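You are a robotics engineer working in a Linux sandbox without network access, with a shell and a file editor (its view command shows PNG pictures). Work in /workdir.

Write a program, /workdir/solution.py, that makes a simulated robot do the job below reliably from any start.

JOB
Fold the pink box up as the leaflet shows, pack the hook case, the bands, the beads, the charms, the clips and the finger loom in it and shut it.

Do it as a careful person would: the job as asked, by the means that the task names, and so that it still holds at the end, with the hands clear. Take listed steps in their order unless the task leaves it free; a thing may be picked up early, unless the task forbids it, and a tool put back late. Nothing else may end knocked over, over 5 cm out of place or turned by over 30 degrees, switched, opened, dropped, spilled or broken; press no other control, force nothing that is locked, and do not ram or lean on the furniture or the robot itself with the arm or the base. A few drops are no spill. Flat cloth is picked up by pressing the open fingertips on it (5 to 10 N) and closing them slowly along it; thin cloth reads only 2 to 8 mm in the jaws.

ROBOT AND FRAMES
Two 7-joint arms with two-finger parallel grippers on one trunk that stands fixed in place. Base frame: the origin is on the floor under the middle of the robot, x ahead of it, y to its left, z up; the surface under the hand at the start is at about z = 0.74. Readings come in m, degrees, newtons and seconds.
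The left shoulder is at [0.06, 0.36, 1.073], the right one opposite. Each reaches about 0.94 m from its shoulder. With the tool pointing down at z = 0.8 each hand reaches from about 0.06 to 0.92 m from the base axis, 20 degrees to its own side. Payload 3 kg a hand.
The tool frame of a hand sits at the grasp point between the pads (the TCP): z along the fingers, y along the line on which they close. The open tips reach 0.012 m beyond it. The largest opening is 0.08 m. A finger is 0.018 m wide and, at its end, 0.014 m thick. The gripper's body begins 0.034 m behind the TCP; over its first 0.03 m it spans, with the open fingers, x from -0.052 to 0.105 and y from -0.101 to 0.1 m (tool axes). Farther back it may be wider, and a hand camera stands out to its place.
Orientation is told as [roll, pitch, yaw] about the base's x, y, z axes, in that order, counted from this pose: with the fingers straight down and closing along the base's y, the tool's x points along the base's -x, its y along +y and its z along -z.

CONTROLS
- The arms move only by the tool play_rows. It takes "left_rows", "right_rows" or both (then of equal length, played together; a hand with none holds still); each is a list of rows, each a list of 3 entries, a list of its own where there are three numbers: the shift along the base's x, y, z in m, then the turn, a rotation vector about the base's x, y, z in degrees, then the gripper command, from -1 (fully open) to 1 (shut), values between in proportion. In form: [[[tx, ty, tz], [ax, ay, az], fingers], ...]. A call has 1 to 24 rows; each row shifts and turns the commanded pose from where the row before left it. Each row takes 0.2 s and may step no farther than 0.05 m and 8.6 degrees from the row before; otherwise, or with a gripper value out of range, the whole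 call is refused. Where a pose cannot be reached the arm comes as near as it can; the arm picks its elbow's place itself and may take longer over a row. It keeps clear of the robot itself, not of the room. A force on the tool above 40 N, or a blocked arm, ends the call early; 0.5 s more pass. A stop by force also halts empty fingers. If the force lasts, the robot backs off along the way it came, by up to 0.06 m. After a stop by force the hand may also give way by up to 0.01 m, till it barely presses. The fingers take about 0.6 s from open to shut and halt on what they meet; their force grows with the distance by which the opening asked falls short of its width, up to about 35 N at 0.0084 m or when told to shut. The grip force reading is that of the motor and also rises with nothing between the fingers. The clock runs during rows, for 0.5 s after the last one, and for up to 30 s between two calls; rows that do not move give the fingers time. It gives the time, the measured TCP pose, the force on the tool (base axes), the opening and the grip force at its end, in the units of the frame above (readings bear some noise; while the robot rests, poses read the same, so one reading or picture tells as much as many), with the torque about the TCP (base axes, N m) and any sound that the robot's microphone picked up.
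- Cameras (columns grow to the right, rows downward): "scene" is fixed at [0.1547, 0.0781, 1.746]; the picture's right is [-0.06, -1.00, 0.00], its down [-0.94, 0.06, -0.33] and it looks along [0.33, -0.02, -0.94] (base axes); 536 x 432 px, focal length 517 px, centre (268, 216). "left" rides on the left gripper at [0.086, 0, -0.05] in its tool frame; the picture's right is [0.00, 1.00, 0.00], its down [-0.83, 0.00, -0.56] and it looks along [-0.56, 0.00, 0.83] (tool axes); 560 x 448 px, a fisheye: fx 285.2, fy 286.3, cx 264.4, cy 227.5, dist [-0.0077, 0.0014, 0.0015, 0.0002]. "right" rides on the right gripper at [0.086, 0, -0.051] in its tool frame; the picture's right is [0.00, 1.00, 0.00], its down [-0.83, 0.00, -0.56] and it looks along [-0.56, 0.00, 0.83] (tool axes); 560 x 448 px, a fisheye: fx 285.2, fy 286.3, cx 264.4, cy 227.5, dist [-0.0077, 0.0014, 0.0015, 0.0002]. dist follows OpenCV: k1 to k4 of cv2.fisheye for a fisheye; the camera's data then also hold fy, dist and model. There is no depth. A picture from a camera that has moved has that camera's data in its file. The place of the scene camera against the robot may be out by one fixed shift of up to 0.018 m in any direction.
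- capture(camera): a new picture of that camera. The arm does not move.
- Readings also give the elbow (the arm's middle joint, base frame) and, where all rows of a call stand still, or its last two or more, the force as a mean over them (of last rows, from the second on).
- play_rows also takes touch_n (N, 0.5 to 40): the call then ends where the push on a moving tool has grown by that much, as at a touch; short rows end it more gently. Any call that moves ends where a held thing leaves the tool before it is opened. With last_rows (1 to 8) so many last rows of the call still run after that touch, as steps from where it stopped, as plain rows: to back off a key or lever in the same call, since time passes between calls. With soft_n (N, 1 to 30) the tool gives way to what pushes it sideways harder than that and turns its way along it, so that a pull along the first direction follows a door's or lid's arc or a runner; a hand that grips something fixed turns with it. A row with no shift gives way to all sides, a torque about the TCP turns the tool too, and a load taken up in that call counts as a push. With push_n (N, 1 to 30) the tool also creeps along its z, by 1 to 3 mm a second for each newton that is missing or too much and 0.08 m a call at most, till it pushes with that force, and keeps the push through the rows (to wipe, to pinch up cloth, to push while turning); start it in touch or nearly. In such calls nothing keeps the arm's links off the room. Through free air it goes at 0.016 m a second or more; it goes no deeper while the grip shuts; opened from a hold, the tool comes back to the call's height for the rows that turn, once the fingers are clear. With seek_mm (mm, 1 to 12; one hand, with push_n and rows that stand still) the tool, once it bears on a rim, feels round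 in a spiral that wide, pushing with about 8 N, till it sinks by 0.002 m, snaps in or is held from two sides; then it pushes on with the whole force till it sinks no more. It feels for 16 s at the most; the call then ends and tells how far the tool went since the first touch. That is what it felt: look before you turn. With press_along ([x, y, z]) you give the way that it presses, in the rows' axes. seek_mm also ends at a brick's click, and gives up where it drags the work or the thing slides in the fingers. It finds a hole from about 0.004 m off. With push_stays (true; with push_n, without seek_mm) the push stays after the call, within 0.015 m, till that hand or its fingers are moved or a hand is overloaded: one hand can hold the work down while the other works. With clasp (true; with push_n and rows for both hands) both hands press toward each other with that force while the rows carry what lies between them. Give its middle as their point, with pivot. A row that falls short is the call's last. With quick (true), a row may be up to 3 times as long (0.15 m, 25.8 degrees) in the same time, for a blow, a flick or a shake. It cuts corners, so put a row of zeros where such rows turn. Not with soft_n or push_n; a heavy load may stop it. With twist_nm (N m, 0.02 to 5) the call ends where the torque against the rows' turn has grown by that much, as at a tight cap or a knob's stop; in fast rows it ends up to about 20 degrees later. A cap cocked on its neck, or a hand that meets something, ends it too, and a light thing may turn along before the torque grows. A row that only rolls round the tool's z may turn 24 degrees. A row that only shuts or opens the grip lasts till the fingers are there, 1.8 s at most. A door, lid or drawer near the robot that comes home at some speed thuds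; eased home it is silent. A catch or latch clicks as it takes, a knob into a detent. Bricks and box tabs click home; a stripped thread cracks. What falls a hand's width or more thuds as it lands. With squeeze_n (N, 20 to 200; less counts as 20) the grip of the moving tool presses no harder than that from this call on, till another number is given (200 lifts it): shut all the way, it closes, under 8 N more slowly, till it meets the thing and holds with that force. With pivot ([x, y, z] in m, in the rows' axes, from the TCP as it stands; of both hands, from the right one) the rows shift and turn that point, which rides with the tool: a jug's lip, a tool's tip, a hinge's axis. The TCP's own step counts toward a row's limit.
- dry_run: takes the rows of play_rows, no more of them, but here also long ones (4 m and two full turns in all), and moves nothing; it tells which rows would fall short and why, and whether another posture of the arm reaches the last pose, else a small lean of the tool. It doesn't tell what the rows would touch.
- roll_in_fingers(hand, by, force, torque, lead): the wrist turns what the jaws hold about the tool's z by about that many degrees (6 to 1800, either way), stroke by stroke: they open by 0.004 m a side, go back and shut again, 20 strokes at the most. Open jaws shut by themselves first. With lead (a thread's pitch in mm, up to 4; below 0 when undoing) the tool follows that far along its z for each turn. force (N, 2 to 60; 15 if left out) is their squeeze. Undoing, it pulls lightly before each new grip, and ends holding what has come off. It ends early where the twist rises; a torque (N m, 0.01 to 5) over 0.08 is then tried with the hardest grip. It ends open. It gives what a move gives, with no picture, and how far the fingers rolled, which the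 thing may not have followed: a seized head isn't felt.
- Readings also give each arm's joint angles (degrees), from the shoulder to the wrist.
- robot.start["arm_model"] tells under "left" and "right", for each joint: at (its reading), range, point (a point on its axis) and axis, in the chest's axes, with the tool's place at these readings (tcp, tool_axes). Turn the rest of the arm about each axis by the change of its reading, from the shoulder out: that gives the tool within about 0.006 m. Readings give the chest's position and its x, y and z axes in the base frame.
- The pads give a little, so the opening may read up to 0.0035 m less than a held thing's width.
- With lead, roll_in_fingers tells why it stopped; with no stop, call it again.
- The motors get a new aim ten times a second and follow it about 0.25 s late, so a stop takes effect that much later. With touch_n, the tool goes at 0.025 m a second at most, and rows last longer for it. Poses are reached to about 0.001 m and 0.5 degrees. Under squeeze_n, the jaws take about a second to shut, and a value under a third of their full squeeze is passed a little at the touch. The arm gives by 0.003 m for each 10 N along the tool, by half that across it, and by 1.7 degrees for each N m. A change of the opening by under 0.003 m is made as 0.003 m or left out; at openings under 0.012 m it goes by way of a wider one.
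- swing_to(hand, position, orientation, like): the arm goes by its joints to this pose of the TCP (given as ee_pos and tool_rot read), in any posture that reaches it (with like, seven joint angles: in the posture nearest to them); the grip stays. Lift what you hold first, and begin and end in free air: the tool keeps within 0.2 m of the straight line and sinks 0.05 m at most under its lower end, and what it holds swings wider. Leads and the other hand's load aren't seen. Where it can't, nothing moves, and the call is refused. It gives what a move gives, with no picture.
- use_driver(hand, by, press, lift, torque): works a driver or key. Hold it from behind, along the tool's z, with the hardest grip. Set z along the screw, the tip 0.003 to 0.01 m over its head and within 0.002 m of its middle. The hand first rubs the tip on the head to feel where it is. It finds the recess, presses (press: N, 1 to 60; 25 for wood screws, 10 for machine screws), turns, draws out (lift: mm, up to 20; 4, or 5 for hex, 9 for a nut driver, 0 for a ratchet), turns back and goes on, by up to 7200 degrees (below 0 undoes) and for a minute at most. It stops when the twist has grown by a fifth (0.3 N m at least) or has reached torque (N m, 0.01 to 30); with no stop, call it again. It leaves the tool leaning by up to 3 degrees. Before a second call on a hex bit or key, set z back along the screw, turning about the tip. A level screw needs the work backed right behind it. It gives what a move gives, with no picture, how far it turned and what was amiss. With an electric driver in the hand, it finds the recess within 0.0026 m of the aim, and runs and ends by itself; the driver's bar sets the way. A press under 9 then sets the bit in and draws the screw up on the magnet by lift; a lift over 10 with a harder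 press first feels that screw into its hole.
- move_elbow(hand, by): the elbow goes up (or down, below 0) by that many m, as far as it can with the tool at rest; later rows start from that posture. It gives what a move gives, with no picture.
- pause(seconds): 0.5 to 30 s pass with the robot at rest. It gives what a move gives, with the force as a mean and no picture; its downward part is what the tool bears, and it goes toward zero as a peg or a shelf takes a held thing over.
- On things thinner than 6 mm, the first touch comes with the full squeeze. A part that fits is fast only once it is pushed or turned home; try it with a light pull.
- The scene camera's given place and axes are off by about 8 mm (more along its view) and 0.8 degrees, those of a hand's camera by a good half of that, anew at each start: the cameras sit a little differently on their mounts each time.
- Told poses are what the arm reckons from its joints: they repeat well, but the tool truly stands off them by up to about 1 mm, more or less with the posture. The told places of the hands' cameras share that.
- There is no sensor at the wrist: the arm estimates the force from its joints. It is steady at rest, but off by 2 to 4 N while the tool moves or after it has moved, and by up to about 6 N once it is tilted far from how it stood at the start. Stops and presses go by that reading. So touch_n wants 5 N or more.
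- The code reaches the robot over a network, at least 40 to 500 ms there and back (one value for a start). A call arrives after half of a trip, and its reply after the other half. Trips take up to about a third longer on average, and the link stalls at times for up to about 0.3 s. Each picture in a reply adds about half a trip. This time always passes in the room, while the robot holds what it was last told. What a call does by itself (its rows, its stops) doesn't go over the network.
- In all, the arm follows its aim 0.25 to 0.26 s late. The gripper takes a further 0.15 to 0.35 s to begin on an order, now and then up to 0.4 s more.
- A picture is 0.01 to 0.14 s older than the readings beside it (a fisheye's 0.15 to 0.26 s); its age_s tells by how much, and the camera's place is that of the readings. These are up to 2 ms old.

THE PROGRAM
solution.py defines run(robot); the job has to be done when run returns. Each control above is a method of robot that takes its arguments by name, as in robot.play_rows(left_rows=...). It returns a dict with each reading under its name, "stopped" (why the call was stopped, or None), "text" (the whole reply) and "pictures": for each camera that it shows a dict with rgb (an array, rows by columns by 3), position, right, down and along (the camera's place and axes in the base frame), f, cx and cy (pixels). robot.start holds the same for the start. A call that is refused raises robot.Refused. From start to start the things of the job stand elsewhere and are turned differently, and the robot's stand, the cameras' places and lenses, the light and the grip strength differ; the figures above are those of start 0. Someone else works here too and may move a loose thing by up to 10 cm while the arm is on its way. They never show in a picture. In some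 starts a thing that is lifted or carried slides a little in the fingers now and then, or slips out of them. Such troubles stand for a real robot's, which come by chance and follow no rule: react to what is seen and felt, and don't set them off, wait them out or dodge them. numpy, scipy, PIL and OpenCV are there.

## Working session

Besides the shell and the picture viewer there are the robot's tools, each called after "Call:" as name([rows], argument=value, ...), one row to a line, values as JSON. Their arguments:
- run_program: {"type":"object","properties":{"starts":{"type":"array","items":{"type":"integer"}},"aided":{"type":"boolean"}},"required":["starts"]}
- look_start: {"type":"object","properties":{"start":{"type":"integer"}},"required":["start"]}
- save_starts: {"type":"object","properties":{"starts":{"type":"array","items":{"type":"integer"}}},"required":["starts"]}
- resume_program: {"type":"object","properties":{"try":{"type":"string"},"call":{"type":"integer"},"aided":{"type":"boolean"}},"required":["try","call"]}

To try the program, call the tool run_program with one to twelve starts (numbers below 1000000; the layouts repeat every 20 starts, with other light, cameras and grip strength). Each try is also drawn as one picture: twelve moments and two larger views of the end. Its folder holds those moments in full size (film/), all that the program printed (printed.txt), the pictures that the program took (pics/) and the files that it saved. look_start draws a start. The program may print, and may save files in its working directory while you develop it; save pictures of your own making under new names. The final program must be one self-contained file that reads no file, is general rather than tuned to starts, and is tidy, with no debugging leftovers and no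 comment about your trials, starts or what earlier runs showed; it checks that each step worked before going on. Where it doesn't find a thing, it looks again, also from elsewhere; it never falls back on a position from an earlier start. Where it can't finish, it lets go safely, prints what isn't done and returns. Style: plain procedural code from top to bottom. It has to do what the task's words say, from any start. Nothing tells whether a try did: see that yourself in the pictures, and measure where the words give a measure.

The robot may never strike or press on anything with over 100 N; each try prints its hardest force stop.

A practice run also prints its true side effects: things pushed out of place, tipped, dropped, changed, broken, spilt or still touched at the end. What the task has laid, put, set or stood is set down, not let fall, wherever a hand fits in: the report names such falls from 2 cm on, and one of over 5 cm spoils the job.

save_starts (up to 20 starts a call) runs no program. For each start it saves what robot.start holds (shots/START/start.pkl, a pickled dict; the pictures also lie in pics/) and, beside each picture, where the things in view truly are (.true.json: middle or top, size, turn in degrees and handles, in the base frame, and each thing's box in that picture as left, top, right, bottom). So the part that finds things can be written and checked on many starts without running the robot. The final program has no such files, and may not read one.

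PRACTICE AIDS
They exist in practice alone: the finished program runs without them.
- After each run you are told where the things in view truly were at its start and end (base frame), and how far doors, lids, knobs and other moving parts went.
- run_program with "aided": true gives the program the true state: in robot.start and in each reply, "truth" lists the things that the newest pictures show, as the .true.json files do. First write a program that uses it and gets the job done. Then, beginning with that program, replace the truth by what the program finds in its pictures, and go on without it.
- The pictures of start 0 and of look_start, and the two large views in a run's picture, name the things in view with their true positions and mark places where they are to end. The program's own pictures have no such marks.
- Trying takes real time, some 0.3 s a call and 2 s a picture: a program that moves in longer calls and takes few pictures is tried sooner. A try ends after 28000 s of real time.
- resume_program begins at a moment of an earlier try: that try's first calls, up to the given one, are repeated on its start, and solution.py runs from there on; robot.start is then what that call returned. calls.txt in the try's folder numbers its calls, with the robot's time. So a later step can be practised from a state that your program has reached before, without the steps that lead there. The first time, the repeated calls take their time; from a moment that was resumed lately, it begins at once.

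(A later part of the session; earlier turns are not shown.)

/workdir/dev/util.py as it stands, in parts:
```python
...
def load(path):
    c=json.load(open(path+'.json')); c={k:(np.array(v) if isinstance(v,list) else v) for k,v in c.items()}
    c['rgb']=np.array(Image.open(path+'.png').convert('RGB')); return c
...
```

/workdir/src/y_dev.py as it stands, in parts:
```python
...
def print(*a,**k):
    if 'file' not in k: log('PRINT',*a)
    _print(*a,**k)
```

```bash
cd /workdir; cat src/f_shut.py src/g_main.py src/y_dev.py; cat dev/mk.sh dev/sum.sh dev/last.sh; ls runs | tail -12
```

```text
# ---------------------------------------------------------------- shutting

def slide_tray(goal):
    """Take the tray by its front wall to that pose."""
    travel(front=(np.array([0, -68.0, 33]), np.eye(3), 34))
    grip('front', 0, dict(squeeze_n=20))
    held = aimed('front')
    S['pose'] = goal.copy()
    set_frame(*goal, S['mirror'])
    move(step=20, turn=3, front=[held])
    grip('front', 34)


def crease_wing(panel, height):
    """Bend a wing right over, down to that height above the lid, so that it comes to rest just past upright."""
    pin_beside(panel)
    hand, lean = panel['hand'], panel['lean']
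    if S['angles'].get(panel['name'], 0) < 25:
        panel = raise_edge(panel, 100)
    else:
        first = S['angles'][panel['name']] - 15
        travel(**{hand: push_pose(panel, first, lean, 7, -8)})
        move(step=7, **{hand: [push_pose(panel, a, lean, 7, 3) for a in sweep(first, 100)]})
    flat = panel_pose(panel, [-17, 0, height], [9, 0, 0], Ry(lean))
    move(step=7, **{hand: [push_pose(panel, a, lean, 7, 3) for a in sweep(100, 140)] + [shifted(flat, [0, 0, 5]), flat]})
    wait(2.5)
    move(step=10, **{hand: [shifted(flat, [0, 0, 8])] + [push_pose(panel, a, lean, 7) for a in sweep(135, 80, 14)]})


def crease_flap():
    """Bend the flap no farther than upright, so that it will spring against the front wall and hold the lid."""
    retire('lid')
    hold_down('front', 0, 145, Rx(18) @ Rz(90), 28)
    ease_off([raise_edge(FLAP, 92)], 92, [FLAP['lean']])


def fold_lid_edges():
    goal = np.array([working_distance(440, 145, 102), -115 * S['mirror'], 0])
    for _ in tries('the tray cannot be slid into place'):
        if clear_way(goal):
            look()
        attempt(slide_tray, goal)
        look()
        if np.all(np.abs(S['pose'] - goal) < [20, 20, 8]):
            break
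    for panel, height in (FAR_WING, 5.5), (NEAR_WING, 5):
        for again in tries(f"the {panel['name']} does not stay upright"):
            clear_way()
            attempt(crease_wing, panel, max(height - 2 * again, 0))
            S['angles'][panel['name']] = 90
            look(panel['name'])
            if S['angles'][panel['name']] > 86:
                break
    for _ in tries('the flap is not folded'):
        clear_way()
        attempt(crease_flap)
        S['angles']['flap'] = 44
        look('flap')
        if S['angles']['flap'] > 30:
            break


def on_lid(total, along, out=0.0):
    """A point on the lid's outside, when the lid stands at that angle to the table and the back wall has gone first."""
    return np.array([0, 71.6, 1.5]) + Rx(min(0.87 * total, 90)) @ [0, 46.8, 0] + Rx(total) @ [0, along, -out]


def flap_pose(total, flap, lean=30):
    """Both fingers behind the flap, which stands at that angle to the lid."""
    _, y, z = on_lid(total, 133.2)
    tip, tilt, _ = push_pose(dict(FLAP, at=(0, y)), total + flap, lean, np.interp(total + flap, [45, 62], [12, 22]))
    return tip + [0, 0, z - 1.5], tilt, 50


def lid_pose(total, along, lean):
    """Open jaws, their one finger on the lid's outside and the other behind it."""
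    out = 1.5 + 14 * max(sin(total + lean - 180), 0) + (133.2 - along) * max(-cos(total + lean), 0) * (total + lean < 90)
    return on_lid(total, along, out) + Rx(-lean) @ [0, 54, 0], Rx(-lean), 80


def straddle_pose(total):
    """Open jaws, one finger behind the back wall and the other on top of the lid."""
    back, hinge, along = np.array([0, 74.5, 42.0]), on_lid(total, 0, 1.5), Rx(total)[:, 1]
    ahead = (back - hinge) @ along
    top = hinge + along * (ahead + np.sqrt(ahead ** 2 + 80 ** 2 - (back - hinge) @ (back - hinge)))
    return (back + top) / 2, Rx(-np.degrees(np.arcsin((top - back)[2] / 80))), 80


def tuck_pose(total, flap, lean=30, reach=30.0):
    """Both fingertips on the outside of the flap, that far from its crease."""
    out = 1.5 + (FLAP['width'] - reach) * np.tan(np.radians(max(270 - lean - total - flap, 0)))
    corner = on_lid(total, 133.2) + [0, 5, 0] + Rx(total + flap) @ [0, reach, -out]
    return corner - Rx(lean) @ [0, 9, 0], Rx(lean) @ Rz(90), 50


def hold_tray():
    top = np.array([0, -73, 58.0]), Rx(35) @ Rz(90), 60
    travel(front=top)
    move(step=3, front=[raised(top, 42)])


def raise_back():
    """Lift the lid by its flap until the back wall stands, and let it spring back part of the way."""
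    hold_tray()
    travel(lid=shifted(flap_pose(0, 40), [0, 12, 0]))
    move(step=5, lid=[flap_pose(0, 45), flap_pose(2, 62)])
    move(step=14, lid=[flap_pose(t, 62) for t in sweep(2, 108)])
    wait(2)
    move(step=14, lid=[flap_pose(t, np.interp(t, [45, 105], [45, 60])) for t in sweep(108, 40)])
    move(step=20, lid=[shifted(aimed('lid'), [0, 25, 0])])


def lower_lid():
    """Bring the lid over the tray, until the hand that holds the tray has to make way for it."""
    first = lid_pose(30, 118, 40)
    move(step=20, lid=[shifted(first, [0, 25, 25]), first])
    move(step=14, lid=[lid_pose(t, 118, 38) for t in sweep(30, 117)])
    move(step=10, lid=[lid_pose(120, 88, 40), lid_pose(134, 88, 45)])
    move(step=5, front=[raised(aimed('front'), 56)])
    away = shifted(aimed('front'), [0, -10, 8])
    move(step=14, front=[away, shifted(away, [0, -55, 5]), shifted(away, [0, -80, 50])],
         lid=[lid_pose(134, 88, 45), straddle_pose(142), straddle_pose(150)])


def tuck_flap(farther):
    """Push the flap in behind the front wall while the lid goes down, and press the lid home. Tells if it went."""
    move(step=20, front=[shifted(tuck_pose(150, 30), [0, -6, z]) for z in (30, 12)])
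    resync(S['arm']['front'])
    for total, flap in (150, 45), (150, 58), (151, 72), (153, 86), (155, 96), (158, 98), (161, 98), (162, 98):
        move(step=4, front=[shifted(tuck_pose(total, flap), [0, farther, 0])], lid=[straddle_pose(total - 1)])
    blocked = move(step=3, options=dict(touch_n=12), lid=[straddle_pose(165), straddle_pose(169)])
    move(step=4, front=[shifted(aimed('front'), [0, -16, 5]), shifted(aimed('front'), [0, -60, 15])])
    blocked = blocked or move(step=4, options=dict(touch_n=20), lid=[straddle_pose(t) for t in (173, 177, 182)])
    return not blocked or where('lid')[0][2] < straddle_pose(174)[0][2]


def close_lid():
    lower_lid()
    for again in tries('the flap does not go in behind the front wall'):
        move(step=4, lid=[straddle_pose(150)])
        if tuck_flap(1.5 * again):
            break
    wait(3)
    move(step=3, lid=[shifted(aimed('lid'), [0, 4, 20])])


def is_shut():
    """Look at the box from both ends and from the side, where a gaping lid shows best."""
    views = pictures(front=over(0, -150, 190, 90), lid=over(0, 200, 190, -90))
    views += pictures(front=over(-110, -20, 130, 0), lid=rest_pose('lid'))[:1]
    S['angles'].update({'back wall': 87, 'lid': 93, 'flap': 86})
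    pose = fit_box(views, S['pose'], S['angles'], reaches=(12, 6, 3))[0]
    _, angles, share = fit_box(views, pose, S['angles'], ['lid'], (5, 2))
    seen(pose, angles, share, ['lid'])  #DEV
    return share > 0.5 and abs(angles['lid'] - 93) < 6


def shut():
    for _ in tries('the back wall is not raised'):
        attempt(raise_back)
        angle = search_angle([photograph(S['arm']['front'])], S['pose'], S['angles'], 'back wall', SWINGS['wall'])
        log('BACK', angle)  #DEV
        if angle > 22:
            break
        look('flap')
    for _ in tries('the lid does not stay shut', 3):
        attempt(close_lid)
        if is_shut():
            return
        S['angles'].update({'back wall': 52, 'lid': 48, 'flap': 60})
        look('lid', 'back wall', 'flap')
        hold_tray()


# ---------------------------------------------------------------- the job

STEPS = [(survey, 'finding the box and the things'), (place_blank, 'laying the blank straight'),
         (fold_sides, 'raising the sides'), (fold_all_ears, 'folding the ears'), (fold_front, 'rolling the front wall'),
         (fold_lid_edges, 'folding the wings and the flap'), (pack, 'packing'), (shut, 'shutting the lid')]


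def let_go():
    """Set down whatever is still held, and take both hands out of the way."""
    hand = S['holding']
    if hand:
        move(step=5, options=dict(touch_n=8), **{hand: [raised(aimed(hand), HOLD)]})
        release(hand)
    retire('front', 'lid')


def run(robot):
    begin(robot)
    for number, (step, _) in enumerate(STEPS):
        if skip(number):  #DEV
            continue  #DEV
        try:
            step()
        except (Trouble, robot.Refused) as trouble:
            print(f'Stopped: {trouble}. Not done: ' + ', '.join(what for _, what in STEPS[number:]) + '.')
            break
    else:
        print('The box is folded, packed and shut.')
    try:
        let_go()
    except (Trouble, robot.Refused) as trouble:
        print(f'The hands are not drawn back: {trouble}.')
    finish()  #DEV


np.set_printoptions(precision=1,suppress=True,linewidth=200,legacy='1.25')
import json,sys,pickle
_f=open('log.txt','w'); T={}; _g=open('joints.txt','w')
RESUME=None; LAST=99; OFF=0
def log(*a): print(*a,file=_f,flush=True)
def short(n): return ''.join(w[:2] for w in n.split())
def tname(n):
    m=S['mirror']>0
    return 'pink box '+n.replace('far ','right ' if m else 'left ').replace('near ','left ' if m else 'right ').replace('wing','lid wing').replace('flap','lid flap')
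def note(r):
    new=[t['name'] for t in r.get('truth',[])]; s=''
    for t in r.get('truth',[]):
        o=T.get(t['name'])
        if o and 'centre' in t and 'carry' not in S.get('fn','') and 'slide' not in S.get('fn','') and 'nudge' not in S.get('fn','') and not t['name'].startswith('pink box ') and np.linalg.norm(np.subtract(o['centre'],t['centre']))>.012 and S['last'].get('left_finger_gap') and t['name']!=S.get('inhand'): s+=f" MOVED {t['name']} {np.round(np.subtract(t['centre'],o['centre'])*1000)}"
        if o and t['name']=='leaflet' and np.linalg.norm(np.subtract(o['centre'],t['centre']))>.0015: s+=f" MOVED leaflet {np.round(np.subtract(t['centre'],o['centre'])*1000)}"
        if t.get('tilt',0)>12: s+=f" TILT {t['name']} {t['tilt']}"
        T[t['name']]=t
    if not new or 'origin' not in S: return ''
    s+=' '+' '.join(f"{short(n)}={T[tname(n)]['now']:.0f}" for n in PANELS if tname(n) in new and abs(T[tname(n)].get('now',0)-S['angles'].get(n,0))>4)
    if 'pink box' in new: b=T['pink box']; s+=f" |{np.round(to_box(np.array(b['centre'])*1000)).astype(int)} {(b['yaw']-S['yaw']+90)%180-90:.0f} {b['tilt']}"
    return s
def num(): return S['robot']._n-1+OFF
def trace(hs):
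    r=S['last']; s=''
    print(json.dumps({k:v for k,v in r.items() if k.startswith(('left','right','time'))}|{'n':num()},default=lambda a:a.tolist()),file=_g,flush=True)
    for h in hs: s+=f" {h[0]}{where(h)[0]} F{np.round(force(h)).astype(int)} g{opening(h):.0f}"
    extra=[l[:160] for l in r['text'].split('\n') if not l.startswith(('left_','right_','chest','time','left joints','right joints','stops so far'))]
    fr=sys._getframe(1); names=[]
    while fr and fr.f_code.co_name!='run':
        if fr.f_code.co_name not in ('move','<dictcomp>','<listcomp>'): names.append(fr.f_code.co_name)
        fr=fr.f_back
    S['fn']=' '.join(names)
    log(f"[{num()}] {'<'.join(names[:2])}{s}",extra or '',note(r))
def photograph(arm):
    r=S['robot'].capture(camera=arm); log(f"[{num()}] cap",arm,note(r)); return prepare(r['pictures'][arm],arm)
def seen(pose,angles,share,moved):
    b=T.get('pink box'); e=''
    if b: e=f"err {(pose[:2]-np.array(b['centre'][:2])*1000)} {(pose[2]-b['yaw']+90)%180-90:.1f}"
    log(f"[{num()}] SEEN {pose} {share:.2f} {e}",' '.join(f"{short(n)}={angles[n]:.0f}"+(f"/{T[tname(n)]['now']:.0f}" if tname(n) in T else '') for n in moved))
def seen_thing(n,e):
    t=T.get(n)
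    if t: log(f"[{num()}] THING {n} err {S['things'][n][:2]-np.array(t['centre'][:2])*1000} {(S['things'][n][2]-t['yaw']+90)%180-90 if n[0] in 'hf' else 0:.0f} floor {S['things'][n][3]:.0f}"+(f' SHIFTED {S["things"][n][:2]-e[:2]}' if np.linalg.norm(S['things'][n][:2]-e[:2])>8 else ''))
def skip(number):
    global OFF
    if RESUME:
        if number==0:
            st=RESUME['S']; OFF=RESUME['call']
            S.update(mount={k:np.array(v) for k,v in st['mount'].items()},things={k:np.array((v+[0])[:4]) for k,v in st['things'].items()},angles=st['angles'],packed=st['packed'],edge=st['edge'],clutter=np.zeros(PLAN.shape[:2]),**{k:np.array(st[k]) for k in ('pose','place','leaflet')})
            set_frame(*S['pose'],st['mirror']); note(S['last'])
        if number<RESUME['step']: return True
    if number:
        json.dump(dict(step=number,call=num(),S={k:S[k] for k in ('mount','things','angles','packed','edge','pose','place','leaflet','mirror')}),open(f'state{number}.json','w'),default=lambda a:a.tolist())
    if number==1: log('PLACE',S['place'],'edge',S['edge'][0],'leaflet',S['leaflet'].ravel(),'mirror',S['mirror'])
    log(f"[{num()}] STEP {number} t={S['last']['time']:.0f}")
    return number>LAST
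def finish():
    r=S['robot'].capture(camera='scene'); note(r); log('END',f"t={S['last']['time']:.0f}",' '.join(f"{short(n)}={T[tname(n)]['now']:.0f}" for n in PANELS if tname(n) in T and 'now' in T[tname(n)]))
_print=print
def print(*a,**k):
    if 'file' not in k: log('PRINT',*a)
    _print(*a,**k)
#!/bin/bash
# mk.sh [statefile] [last step] ; extra code on stdin
cd /workdir; cat src/[a-x]_*.py src/y_dev.py > solution.py
if [ -n "$1" ] && [ "$1" != - ]; then echo "RESUME=json.loads('''$(cat runs/$1.json)''')" >> solution.py; python3 -c "import json;print('resume at call',json.load(open('runs/$1.json'))['call'])"; fi
[ -n "$2" ] && echo "LAST=$2" >> solution.py
[ -n "$3" ] && cat "$3" >> solution.py
python3 -m py_compile solution.py; rm -rf __pycache__
#!/bin/bash
# sum.sh pattern dirs...
p=$1; shift
for d in "$@"; do echo == $d; grep -E "$p" $d/log.txt | sed -E 's/\[ +/[/g; s/ +/ /g; s/\(the readings are from after the stop\)//; s/the force on the tool passed its limit/LIMIT/; s/out of reach, approached as far as the arm can/OOR/; s/; the commanded pose.*//' | cut -c1-210 | grep -v "Trying again: a hand" | head -${N:-50}; done
#!/bin/bash
d=${1:-$(ls -d /workdir/runs/* | sort -V | tail -1)}; echo $d
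grep -v -P "^\[[0-9]+\] (travel|wait) [^']*$" $d/log.txt | sed -E 's/\[ +/[/g; s/ +/ /g; s/\. / /g; s/\.\]/]/g' | cut -c1-250; ls $d/pics | grep png | grep -v 000_ | tr '\n' ' '
084_start308
085_start314
085_start318
086_start318
087_start303
087_start304
087_start307
087_start308
087_start315
087_start317
087_start318
087_start319
```

```bash
cd /workdir; dev/last.sh runs/087_start319 | grep -n -E "THING|close_on|grip|INHAND|PRINT|STEP|draw_clear" | sed -n 1,200p | grep -A40 "STEP 6" | cut -c1-260; echo; dev/last.sh runs/087_start318 | grep -E "THING|close_on|grip<|INHAND|PRINT|STEP|draw_clear" | cut -c1-220 | head -70
```

```text
[0] STEP 0 t=0
[14] STEP 1 t=19
[17] THING bands err [0.6 0.6] 0 floor 0
[18] close_on<attempt f[-125.1 -182.7 29.5] F[0 0 2] g63 |[10 112 1] 24 0
[19] close_on<attempt f[-125.1 -182.1 3.5] F[0 1 1] g63 |[10 112 1] 24 0
[20] grip<close_on f[-125.2 -182.2 4 ] F[1 0 1] g42 |[10 112 1] 24 0
INHAND bands 2 7499
INHAND bands 0 7328
[26] grip<release f[28.9 -324 4.4] F[-3 0 0] g49 |[10 112 1] 24 0
[30] THING hook case err [0.3 0.6] -0 floor 0
[31] close_on<attempt l[-89.2 277.3 28.3] F[1 0 -1] g40 |[10 112 1] 24 0
[32] close_on<attempt l[-88.7 276.9 4.7] F[1 -1 0] g40 |[11 112 2] 24 0
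[33] grip<close_on l[-89 276.6 3.9] F[2 -1 -4] g20 |[8 113 2] 23 0
INHAND hook case 0 7157
INHAND hook case 0 13766
[39] grip<release l[29.8 473.9 5.4] F[2 -1 -1] g26 |[8 113 2] 23 0
[43] THING beads err [-0.7 0.9] 0 floor 0
[44] close_on<attempt f[-17 -231.1 29.9] F[-1 0 1] g63 |[8 113 2] 23 0
[45] close_on<attempt f[-16.9 -231.8 4.6] F[-1 1 0] g63 |[8 113 2] 23 0
[46] grip<close_on f[-17 -231.9 4.7] F[-1 1 0] g42 |[8 113 2] 23 0
INHAND beads 0 6559
INHAND beads 0 6513
[52] grip<release f[110.1 -324.8 5.1] F[0 1 0] g49 |[8 113 2] 23 0
[91] STEP 2 t=136
[138] STEP 3 t=228
[180] STEP 4 t=311
[216] grip<roll_front f[0.1 -68 9.8] F[-2 -2 5] g9 fafrea=90 frwa=90 wato=73 inwa=107 |[1 1 2] 0 0
[219] grip<roll_front f[0.3 -67.1 7 ] F[-1 0 -1] g25 fafrea=90 frwa=90 wato=81 inwa=98 |[1 2 2] 0 0
[225] STEP 5 t=393
[228] grip<slide_tray f[0.4 -69 32.5] F[0 -1 0] g9 |[0 0 2] 0 0
[230] grip<slide_tray f[0.2 -69 32.3] F[-2 0 -1] g34 |[0 -1 2] 0 0
[294] STEP 6 t=521
[297] THING charms err [-0.6 0.8] 0 floor 0
[298] close_on<attempt f[110.6 -158.1 27.6] F[-2 -1 -1] g65 |[0 0 2] -0 0
[299] close_on<attempt f[110.5 -158 2.2] F[2 1 1] g65 |[0 0 2] -0 0
[300] grip<close_on f[110.6 -157.9 2.3] F[2 1 1] g42 |[0 0 2] -0 0
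INHAND charms 2 -786
PRINT The charms slipped out of the fingers.
[310] THING charms err [-0.3 0.9] 0 floor 0
[311] close_on<attempt f[84.4 -100.4 28.7] F[-2 0 0] g62 |[0 0 2] -0 0
[312] close_on<attempt f[84.4 -100.6 3.8] F[-1 0 2] g62 |[0 0 2] -0 0
[313] grip<close_on f[84.4 -100.7 3.8] F[-1 0 2] g42 |[0 0 2] -0 0
INHAND charms 30 -4193
INHAND charms 2 -817
[319] grip<release f[45.8 -5.2 7.3] F[-1 0 0] g49 |[0 0 2] -0 0
[321] grip<nudge f[45.8 -4.5 33.3] F[-2 -1 0] g0 |[0 0 2] -0 0
[326] THING bands err [-0.8 0.7] 0 floor 0
[327] close_on<attempt f[18.5 -244 29.5] F[-2 0 0] g63 |[0 0 2] -0 0
[328] close_on<attempt f[19.2 -244.3 4.7] F[-2 0 1] g63 |[0 0 2] -0 0
[329] grip<close_on f[19.1 -244.4 4.6] F[-1 0 1] g42 |[0 0 2] -0 0
INHAND bands 0 -852
INHAND bands 0 -812
[335] grip<release f[-47.3 -4 8.2] F[-2 0 1] g49 |[0 0 2] -0 0
[337] grip<nudge f[-47.6 -4.4 33.8] F[0 1 0] g0 |[0 0 2] -0 0
[342] THING beads err [-0.1 0.4] 0 floor 0
[343] close_on<attempt f[100.6 -243.9 30.2] F[-1 0 1] g63 |[0 0 2] -0 0
[344] close_on<attempt f[100.9 -243.7 5.2] F[0 0 0] g63 |[0 0 2] -0 0
[345] grip<close_on f[100.8 -243.8 5.2] F[0 0 1] g42 |[0 0 2] -0 0
INHAND beads 0 -275
INHAND beads 0 -224
[351] grip<release f[-0.4 -3.3 9.2] F[-2 0 0] g49 |[0 0 2] -0 0
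[353] grip<nudge f[-0.5 -3.3 35.1] F[0 0 0] g0 |[0 0 2] -0 0
[359] THING finger loom err [0.3 0.8] 0 floor 0
[360] close_on<attempt l[-93.1 510 30.7] F[1 -1 -2] g46 |[0 0 1] -0 0
[361] close_on<attempt l[-92.8 509.8 5.9] F[2 -1 -2] g46 |[0 0 1] -0 0
[362] grip<close_on l[-92.8 509.8 6 ] F[3 -2 -3] g25 |[0 0 1] -0 0
INHAND finger loom 2 7472
INHAND finger loom 2 6707
[368] grip<release l[-1.4 455.8 5.9] F[1 -2 -4] g32 |[0 0 1] -0 0
[371] THING finger loom err [0.7 1 ] -1 floor 0
```

```bash
cd /workdir; dev/last.sh runs/087_start319 | cut -c1-260 | head -60; cat runs/087_start319/printed.txt | head; ls shots | head -50
```

```text
runs/087_start319
[0] STEP 0 t=0
[1] swing_elbow_out<survey |[-30 61 1] 26 0
[2] swing_elbow_out<survey |[-30 61 1] 26 0
[3] travel<pictures l[0 170.1 230.2] F[1 2 0] g80 f[-0.2 -170.5 229.7] F[1 0 -1] g80 |[-30 61 1] 26 0
[4] cap left |[-30 61 1] 26 0
[5] cap right |[-30 61 1] 26 0
[6] travel<pictures l[0.1 198.9 249.8] F[1 2 -2] g80 f[-0.3 -200.4 249.7] F[1 0 -1] g80 |[-30 61 1] 26 0
[7] cap left |[-30 61 1] 26 0
[8] cap right |[-30 61 1] 26 0
[9] travel<pictures l[-20.3 419.1 249.6] F[0 2 -2] g80 f[-20.3 -420.2 249.7] F[0 0 0] g80 |[-30 61 1] 26 0
[10] cap left |[-30 61 1] 26 0
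[11] cap right |[-30 61 1] 26 0
[12] travel<pictures l[49.5 419.5 230.2] F[-1 2 -1] g80 f[49.7 -420.5 230 ] F[0 -1 -1] g80 |[-30 61 1] 26 0
[13] cap left |[-30 61 1] 26 0
[14] cap right |[-30 61 1] 26 0
PLACE [350.7 -35 0 ] edge 236.0 leaflet [540.7 -146.8 649.4 258.8] mirror 1
[14] STEP 1 t=20
[15] travel<retire l[98.8 404.2 170.1] F[0 3 -2] g60 |[39 96 1] 26 0
[16] travel<pictures f[-59.3 -119.7 114.8] F[0 2 0] g56 |[39 96 1] 26 0
[17] cap right |[39 96 1] 26 0
[17] THING clips err [0.1 0.3] 0 floor 0
[18] close_on<attempt f[-59.1 -118.7 30.3] F[0 1 0] g56 |[39 96 1] 26 0
[19] close_on<attempt f[-59.6 -119.3 4.2] F[0 2 0] g56 |[39 96 1] 26 0
[20] grip<close_on f[-59.5 -119.3 4.2] F[0 2 0] g35 |[39 96 1] 26 0
[21] cap right |[39 96 1] 26 0
INHAND clips 2 920
[22] travel<lift_to f[89 -285.4 68.2] F[0 0 -1] g35 |[39 96 1] 26 0
[23] cap right |[39 96 1] 26 0
INHAND clips 2 1068
[24] lower<attempt f[88.6 -285.3 30.6] F[0 0 0] g35 |[39 96 1] 26 0
[25] lower<attempt f[88.7 -285.2 5 ] F[0 1 0] g35 |[39 96 1] 26 0
[26] grip<release f[88.8 -285.4 5.2] F[0 1 0] g42 |[39 96 1] 26 0
[27] release<carry f[88.5 -285 31.3] F[1 0 0] g42 |[39 96 1] 26 0
[28] travel<pictures f[-36 -235.1 115.5] F[1 1 1] g33 |[39 96 1] 26 0
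[29] cap right |[39 96 1] 26 0
[29] THING finger loom err [0.2 -0.7] 0 floor 0
[30] close_on<attempt f[-37.3 -234.6 34.4] F[0 1 -1] g33 |[39 96 1] 26 0
[31] close_on<attempt f[-37 -235 8.7] F[1 0 1] g33 |[39 96 1] 26 0
[32] grip<close_on f[-36.3 -233.9 12 ] F[0 0 4] g4 ['stopped in row 1 (right hand): the force on the tool passed its limit at 40 N (the readings are from after the stop); the commanded pose is now the measured one'] |[39 96 1] 26 0
PRINT Trying again: a hand ran into something.
[33] attempt<pick l[98.9 404.5 185.8] F[2 3 -1] g60 f[-36.3 -234.8 25.6] F[1 1 -1] g4 |[39 96 1] 26 0
[34] grip<pick f[-36.4 -234.9 25.8] F[1 1 0] g33 |[39 96 1] 26 0
[35] travel<pictures f[-36.3 -235.3 113.6] F[0 1 1] g33 |[39 96 1] 26 0
[36] cap right |[39 96 1] 26 0
[36] THING finger loom err [0 -0.2] -0 floor 0
[37] close_on<attempt f[-35.5 -234.9 32.2] F[1 1 0] g33 |[39 96 1] 26 0
[38] close_on<attempt f[-35.7 -235.7 7.8] F[0 0 0] g33 |[39 96 1] 26 0
[39] grip<close_on f[-35 -235 9.2] F[2 2 8] g16 |[39 96 1] 26 0
[40] grip<pick f[-34.9 -235.7 12.4] F[1 1 0] g24 ['stopped in row 1 (right hand): the force on the tool passed its limit at 40 N (the readings are from after the stop); the commanded pose is now the measured one'] |[39 96 1] 26 0
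PRINT Stopped: a hand ran into something Not done: laying the blank straight, raising the sides, folding the ears, rolling the front wall, folding the wings and the flap, packing, shutting the lid.
[41] travel<retire f[98.8 -334.3 170.1] F[1 1 0] g60 |[39 96 1] 26 0
END t=68 fasi=-0 nesi=0 fafrea=-0 nefrea=-0 fabaea=0 nebaea=0 frwa=-0 wato=-0 inwa=0 bawa=-0 li=-0 fawi=0 newi=0 fl=0
005_left.png 006_right.png 009_left.png 010_right.png 012_left.png 013_right.png 016_left.png 017_right.png 021_right.png 026_right.png 028_right.png 036_right.png 044_right.png 052_scene.png 
Trying again: a hand ran into something.
Stopped: a hand ran into something. Not done: laying the blank straight, raising the sides, folding the ears, rolling the front wall, folding the wings and the flap, packing, shutting the lid.
0
1
10
11
12
13
14
15
16
17
18
19
2
3
4
5
6
7
8
9
```

```bash
cd /workdir; python3 - <<'E'
import json,glob
f=sorted(glob.glob('shots/19/pics/*scene*.true.json'))
print(f)
d=json.load(open(f[0]))
for t in (d if isinstance(d,list) else d.get('things',d)):
    if not t['name'].startswith('pink box '): print(t)
E
grep -h -E "close_on|grip<" runs/0[78]*/log.txt | grep -v roll_front | grep -v slide_tray | wc -l
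for d in runs/08[0-7]*; do grep -A6 -E "THING (finger loom|hook case)" $d/log.txt | grep -E "THING|grip<close_on" | sed -E 's/\[ +/[/g; s/ +/ /g' | cut -c1-90 | paste - - | awk -v d=$d '{print d, $0}' | cut -c1-190; done | head -80
```

```text
['shots/19/pics/000_scene.true.json']
{'name': 'pink box', 'centre': [0.39, 0.061, 0.741], 'size': [0.163, 0.143, 0.003], 'yaw': 26.0, 'tilt': 0, 'foot_top_z': [0.74, 0.743], 'box': [221, 209, 306, 254]}
{'name': 'hook case', 'centre': [0.449, -0.225, 0.748], 'size': [0.1, 0.02, 0.017], 'yaw': -139.0, 'tilt': 0, 'foot_top_z': [0.74, 0.757], 'box': [259, 153, 298, 168]}
{'name': 'bands', 'centre': [0.353, 0.449, 0.75], 'size': [0.043, 0.043, 0.021], 'yaw': -5.0, 'tilt': 0, 'foot_top_z': [0.74, 0.761], 'box': [176, 364, 207, 396]}
{'name': 'beads', 'centre': [0.537, 0.49, 0.75], 'size': [0.043, 0.043, 0.021], 'yaw': -65.0, 'tilt': 0, 'foot_top_z': [0.74, 0.761], 'box': [52, 350, 84, 381]}
{'name': 'charms', 'centre': [0.525, 0.392, 0.75], 'size': [0.043, 0.043, 0.021], 'yaw': 128.0, 'tilt': 0, 'foot_top_z': [0.74, 0.761], 'box': [99, 308, 127, 335]}
{'name': 'clips', 'centre': [0.292, -0.154, 0.748], 'size': [0.036, 0.036, 0.017], 'yaw': 4.0, 'tilt': 0, 'foot_top_z': [0.74, 0.757], 'box': [324, 179, 340, 193]}
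{'name': 'finger loom', 'centre': [0.314, -0.269, 0.751], 'size': [0.052, 0.026, 0.023], 'yaw': 134.0, 'tilt': 0, 'foot_top_z': [0.74, 0.763], 'box': [325, 155, 343, 170]}
{'name': 'leaflet', 'centre': [0.685, 0.032, 0.873], 'size': [0.42, 0.193, 0.265], 'yaw': -105.0, 'tilt': 0, 'foot_top_z': [0.74, 1.005], 'box': [16, 87, 235, 259]}
1505
runs/080_start220 [17] THING finger loom err [1. -0.2] 0 floor 0	[20] grip<close_on f[46. -236.2 4.2] F[0 1 2] g25 |[13 0 1] -3 0
runs/080_start220 [322] THING finger loom err [-0.1 -0.9] 1 floor 0	[325] grip<close_on f[30.1 -245.3 4.4] F[0 0 1] g25 |[0 0 1] 1 0
runs/080_start220 [346] THING hook case err [-0.5 -1.3] -0 floor 0	[349] grip<close_on f[-81.2 -213.9 5.3] F[1 0 1] g20 |[0 0 1] 1 0
runs/080_start227 [17] THING hook case err [-0.1 0.5] -0 floor 0	[20] grip<close_on f[79.8 -234. 4.2] F[1 2 1] g19 |[-13 5 1] -7 0
runs/080_start227 [29] THING finger loom err [-0.1 1.3] 0 floor 0	[32] grip<close_on f[-74.3 -217. 4.5] F[1 2 2] g25 |[-13 5 1] -7 0
runs/080_start227 [334] THING finger loom err [0.2 0.9] -1 floor 0	[337] grip<close_on f[-15.1 -304.3 4.2] F[3 1 3] g25 |[0 -1 1] -0 0
runs/080_start227 [370] THING hook case err [-0. 0.8] -0 floor 0	[373] grip<close_on f[24.6 -223.4 4.9] F[3 3 0] g19 |[0 -1 1] -0 0
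runs/080_start231 [30] THING hook case err [1. 0.7] 0 floor 0	[33] grip<close_on f[107.3 -195.7 4.4] F[1 1 2] g20 |[33 97 1] 3 0
runs/080_start231 [317] THING finger loom err [0.8 -0.5] -1 floor 0	[320] grip<close_on f[4.2 -317.7 2.9] F[1 0 1] g25 |[-1 -1 1] -0 0
runs/080_start231 [341] THING hook case err [-0.1 -0.2] -0 floor 0	[344] grip<close_on f[188.2 -183.4 3.7] F[0 1 1] g20 |[-1 -1 1] -0 0
runs/080_start232 [17] THING finger loom err [0.9 0.4] 0 floor 0	[20] grip<close_on f[-31.3 -193.8 4.6] F[0 1 1] g25 |[-30 39 1] -17 0
runs/080_start232 [334] THING finger loom err [1.4 -0.5] 1 floor 0	[337] grip<close_on f[-53. -184.2 4. ] F[0 1 1] g25 |[-1 1 1] -0 0
runs/080_start232 [358] THING hook case err [1.1 0.3] -0 floor 0	[361] grip<close_on f[166.3 -190.2 5.1] F[0 1 1] g20 |[-1 1 1] -0 0
runs/080_start233 [304] THING finger loom err [0.2 1.4] 0 floor 0	[307] grip<close_on f[9.1 -249.9 2.9] F[0 0 0] g25 |[0 0 1] -0 0
runs/080_start233 [328] THING hook case err [-0.2 -0. ] 0 floor 0	[333] THING hook case err [-0.1 1. ] 1 floor 0 SHIFTED [25. -52.]
runs/080_start233 [335] THING hook case err [0.1 0.6] 1 floor 0	[338] grip<close_on f[-54.6 -347.7 3.9] F[0 1 2] g19 |[0 0 1] -0 0
runs/080_start244 [339] THING finger loom err [1.6 0.2] 1 floor 0	[342] grip<close_on f[-87.4 -228.5 3.2] F[-1 0 2] g25 |[-1 -1 1] -0 0
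runs/080_start244 [363] THING hook case err [0.8 0.2] -0 floor 0	[366] grip<close_on f[10.5 -258.7 3.9] F[0 0 0] g19 |[-1 -1 1] -0 0
runs/081_start301 [17] THING hook case err [0. 1.3] -0 floor 0	[20] grip<close_on f[159.7 -222.2 3.8] F[0 0 0] g19 |[-22 83 1] 20 0
runs/081_start301 [29] THING finger loom err [-0.9 0.8] 1 floor 0	[32] grip<close_on f[41.6 -146.3 3.4] F[-2 1 0] g25 |[-22 83 1] 20 0
runs/081_start301 [356] THING finger loom err [0.1 0.4] -0 floor 0	[359] grip<close_on f[-91.1 -184. 4.9] F[0 1 1] g25 |[0 -1 1] -1 0
runs/081_start301 [380] THING hook case err [0.1 0.9] 1 floor 0	[383] grip<close_on f[148.9 -226.9 5.7] F[0 1 2] g19 |[0 -1 1] -1 0
runs/081_start302 [308] THING finger loom err [0.3 0.4] -1 floor 0	[311] grip<close_on f[-16.1 -188.2 3.4] F[0 0 2] g25 |[0 -1 1] 0 0
runs/081_start302 [332] THING hook case err [-0.5 0.5] -0 floor 0	[335] grip<close_on f[47.5 -266.3 3.9] F[0 1 1] g19 |[0 -1 1] 0 0
runs/081_start303 [17] THING hook case err [0.6 1.6] -0 floor 0	[20] grip<close_on l[204.4 138. 4.3] F[-2 0 1] g19 |[79 -198 1] 15 0
runs/081_start303 [30] THING finger loom err [0.4 1.1] 0 floor 0	[33] grip<close_on f[-56.4 20.5 4.1] F[-1 0 0] g25 |[79 -198 1] 15 0
runs/081_start305 [42] THING finger loom err [0.8 0.1] 1 floor 0	[45] grip<close_on f[37. -283.5 3.4] F[0 -1 1] g25 |[86 -66 1] -1 0
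runs/081_start305 [337] THING finger loom err [0.9 0.1] 1 floor 0	[340] grip<close_on f[131.6 -285. 3.7] F[1 -2 2] g25 |[-1 0 2] 0 0
runs/081_start305 [361] THING hook case err [0.4 -0.8] -1 floor 0	[364] grip<close_on f[18.5 -304.4 3.9] F[0 -1 0] g19 |[-1 0 2] 0 0
runs/081_start306 [17] THING finger loom err [-0.1 1.2] 0 floor 0	[20] grip<close_on f[-50.3 -215.4 4.4] F[0 -1 2] g0 |[-33 102 1] -16 0
runs/081_start306 [23] THING finger loom err [0.6 1. ] 1 floor 0 SHIFTED [82.8 -44.2]	[25] THING finger loom err [-0.6 0.5] 1 floor 0
runs/081_start306 [28] grip<close_on f[30.9 -260.5 5.2] F[1 0 0] g25 |[-33 102 1] -16 0	[37] THING hook case err [-0.5 -0.1] -1 floor 0
runs/081_start306 [40] grip<close_on f[136.3 -77.1 5.1] F[1 0 2] g19 |[-33 102 1] -16 0	[345] THING finger loom err [0.7 0. ] -1 floor 0
runs/081_start306 [348] grip<close_on f[-12.4 -184. 3.6] F[1 -1 3] g25 |[-1 0 1] 0 0	[369] THING hook case err [-0.3 -0.4] -1 floor 0
runs/081_start306 [372] grip<close_on f[187.7 -40.9 3.3] F[0 -1 2] g19 |[-1 0 1] 0 0	
runs/081_start308 [17] THING hook case err [-0.8 3.7] -0 floor 0	[20] grip<close_on f[196. -203.3 4.4] F[1 -3 3] g20 |[70 9 1] -16 0
runs/081_start308 [41] THING finger loom err [0.5 0.1] 0 floor 0	[44] grip<close_on f[-113. -46.3 4.1] F[2 -4 2] g25 |[70 9 1] -16 0
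runs/081_start308 [406] THING finger loom err [0.1 -0.4] -2 floor 0	[409] grip<close_on f[-5.3 -205.3 3.2] F[-1 -3 0] g25 |[1 -1 2] 0 0
runs/081_start308 [430] THING hook case err [-0.5 0.7] -1 floor 0	[433] grip<close_on f[113. -181.4 4.2] F[0 -4 0] g20 |[1 -1 2] 0 0
runs/081_start309 [29] THING hook case err [0.1 0.5] -0 floor 0	[32] grip<close_on f[62. -219.4 3.6] F[1 0 0] g20 |[33 87 1] 2 0
runs/081_start309 [41] THING finger loom err [2.7 -0.5] 1 floor 0	[44] grip<close_on f[-9. -163.4 3.9] F[2 1 0] g25 |[33 87 1] 2 0
runs/081_start309 [328] THING finger loom err [1.7 -0.4] -1 floor 0	[331] grip<close_on f[65.9 -264.4 3.9] F[0 2 1] g25 |[0 0 1] -0 0
runs/081_start309 [352] THING hook case err [1.2 0. ] -1 floor 0	[355] grip<close_on f[127.9 -183.2 4.6] F[2 2 -1] g20 |[0 0 1] -0 0
runs/081_start310 [17] THING hook case err [-0.2 1.2] -0 floor 0	[20] grip<close_on f[-22.2 -202.4 4.5] F[2 -1 2] g20 |[-51 166 1] -22 0
runs/081_start310 [29] THING finger loom err [-0.4 0.5] 0 floor 0	[32] grip<close_on f[139.9 -36.1 4.4] F[0 0 -1] g25 |[-51 166 1] -22 0
runs/081_start310 [365] THING finger loom err [0.5 0.6] 1 floor 0	[368] grip<close_on f[124.4 -145.9 4.3] F[0 1 0] g25 |[-1 0 1] -1 0
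runs/081_start310 [389] THING hook case err [-0.3 -0.5] 1 floor 0	[392] grip<close_on f[-14.1 -204.9 4.9] F[-1 0 0] g19 |[-1 0 1] -1 0
runs/081_start314 [17] THING hook case err [-0.7 0.2] 0 floor 0	[20] grip<close_on f[96.8 -176.7 3.9] F[-1 1 2] g20 |[43 118 1] 19 0
runs/081_start314 [29] THING finger loom err [-0. -1.2] -0 floor 0	[32] grip<close_on f[-66. -161.5 4.4] F[0 0 2] g25 |[43 118 1] 19 0
runs/081_start314 [348] THING finger loom err [-1.9 -0.6] -1 floor 0	[351] grip<close_on f[-90.7 -185.2 4.6] F[0 1 1] g25 |[0 1 1] 0 0
runs/081_start314 [372] THING hook case err [-1.5 -1. ] -1 floor 0	[375] grip<close_on f[148.9 -163.6 5.9] F[0 1 4] g19 |[0 1 1] 0 0
runs/081_start315 [55] THING hook case err [-0.9 0.3] 0 floor 0	[58] grip<close_on f[128.8 -175.2 6.5] F[1 0 -1] g19 |[56 98 1] -6 0
runs/081_start315 [355] THING finger loom err [0.3 -1.2] 1 floor 0	[358] grip<close_on f[7. -251.1 4. ] F[1 -1 -2] g25 |[-1 0 1] 0 0
runs/081_start315 [379] THING hook case err [0.4 -0.6] -1 floor 0	[382] grip<close_on f[182.8 -225.9 4. ] F[0 1 0] g19 |[-1 0 1] 0 0
runs/081_start316 [29] THING hook case err [0.2 0.3] -0 floor 0	[32] grip<close_on f[27.2 -259.9 4.7] F[-2 -1 3] g19 |[-31 19 1] 18 0
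runs/081_start316 [330] THING finger loom err [0.4 -0.2] 0 floor 0	[333] grip<close_on f[-80.7 -179.2 2.6] F[0 -1 1] g25 |[0 0 1] -0 0
runs/081_start316 [354] THING hook case err [-0.2 -0.5] -0 floor 0	[357] grip<close_on f[6. -284.5 3.2] F[0 -2 4] g19 |[0 0 1] -0 0
runs/081_start318 [30] THING hook case err [0. 0.8] -0 floor 0	[33] grip<close_on l[-89. 276. 3.3] F[2 -2 -2] g0 |[4 115 2] 23 0
runs/081_start318 [36] THING hook case err [-2. 2.2] 2 floor 0 SHIFTED [-74. 30.5]	[38] THING hook case err [-1.1 1.8] 1 floor 0
runs/081_start318 [43] THING hook case err [-0.9 1.3] 1 floor 0	[48] THING hook case err [-0.9 1.4] 1 floor 0
runs/081_start318 [54] THING hook case err [-1.1 1.5] 1 floor 0	[59] THING hook case err [-1. 1.1] 1 floor 0
runs/081_start318 [64] THING hook case err [-1. 1.3] 1 floor 0	
runs/087_start303 [17] THING hook case err [0.6 1.8] -0 floor 0	[20] grip<close_on l[203.9 138.5 4.2] F[-2 0 1] g19 |[79 -198 1] 15 0
runs/087_start303 [30] THING finger loom err [0.3 1. ] -0 floor 0	[33] grip<close_on f[-57. 19.7 4.6] F[1 -1 0] g25 |[79 -198 1] 15 0
runs/087_start303 [347] THING finger loom err [-0.6 1.4] 1 floor 0	[350] grip<close_on f[105.2 -366.5 5. ] F[2 2 0] g25 |[1 0 2] -0 0
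runs/087_start303 [372] THING hook case err [-0.3 0.6] 1 floor 0	[375] grip<close_on l[224.1 315.3 4.8] F[-2 -1 0] g19 |[1 0 1] -0 0
runs/087_start304 [385] THING finger loom err [1.9 0.5] 0 floor 0	[388] grip<close_on f[-73.8 -230.8 4.4] F[-1 -1 0] g25 |[-1 -1 1] 0 0
runs/087_start304 [409] THING hook case err [1.6 -0.6] -0 floor 0	[412] grip<close_on f[24.7 -257.6 5.3] F[1 1 -1] g19 |[-1 -1 1] 0 0
runs/087_start304 [422] THING hook case err [0.8 0.3] -0 floor 0	[425] grip<close_on f[20. -190.7 5.2] F[-1 0 0] g0 |[-1 -1 1] 0 0
runs/087_start304 [428] THING hook case err [0.5 0.7] -0 floor 0 SHIFTED [72.8 -29.6]	[430] THING hook case err [0.7 0.3] -0 floor 0
runs/087_start304 [433] grip<close_on f[93.6 -218.4 5. ] F[0 -1 0] g19 |[-1 -1 1] 0 0	
runs/087_start307 [17] THING hook case err [1.1 1.3] -0 floor 0	[20] grip<close_on f[80.9 -232.3 3.8] F[-1 1 1] g0 |[-13 5 1] -7 0
runs/087_start307 [23] THING hook case err [1.7 1.8] 0 floor 0 SHIFTED [-59.4 15.5]	[25] THING hook case err [1.9 1.7] 0 floor 0
runs/087_start307 [28] grip<close_on f[21.8 -217.1 3.5] F[0 1 2] g20 |[-13 5 1] -7 0	[37] THING finger loom err [0.6 1.9] -0 floor 0
runs/087_start307 [40] grip<close_on f[-73.6 -215.5 3.6] F[1 1 2] g25 |[-13 5 1] -7 0	[335] THING finger loom err [1.8 0.9] -1 floor 0
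runs/087_start307 [338] grip<close_on f[-11.8 -306.3 3.3] F[-1 0 2] g25 |[-2 -1 1] 0 0	[371] THING hook case err [1. 0.7] -0 floor 0
runs/087_start307 [374] grip<close_on f[9.1 -226.4 3.7] F[0 2 2] g20 |[-2 -1 1] 0 0	
runs/087_start308 [29] THING finger loom err [-0.1 0.5] 0 floor 0	[32] grip<close_on f[-112.9 -46.8 4.2] F[1 -3 2] g25 |[70 9 1] -16 0
runs/087_start308 [381] THING finger loom err [-0.5 0.3] -1 floor 0	[384] grip<close_on f[33.4 -184.9 2.8] F[0 -3 1] g25 |[0 -1 1] 1 0
runs/087_start308 [405] THING hook case err [-1.4 1.4] -0 floor 0	[408] grip<close_on f[201.4 -137.1 3. ] F[0 -3 1] g20 |[0 -1 1] 1 0
```

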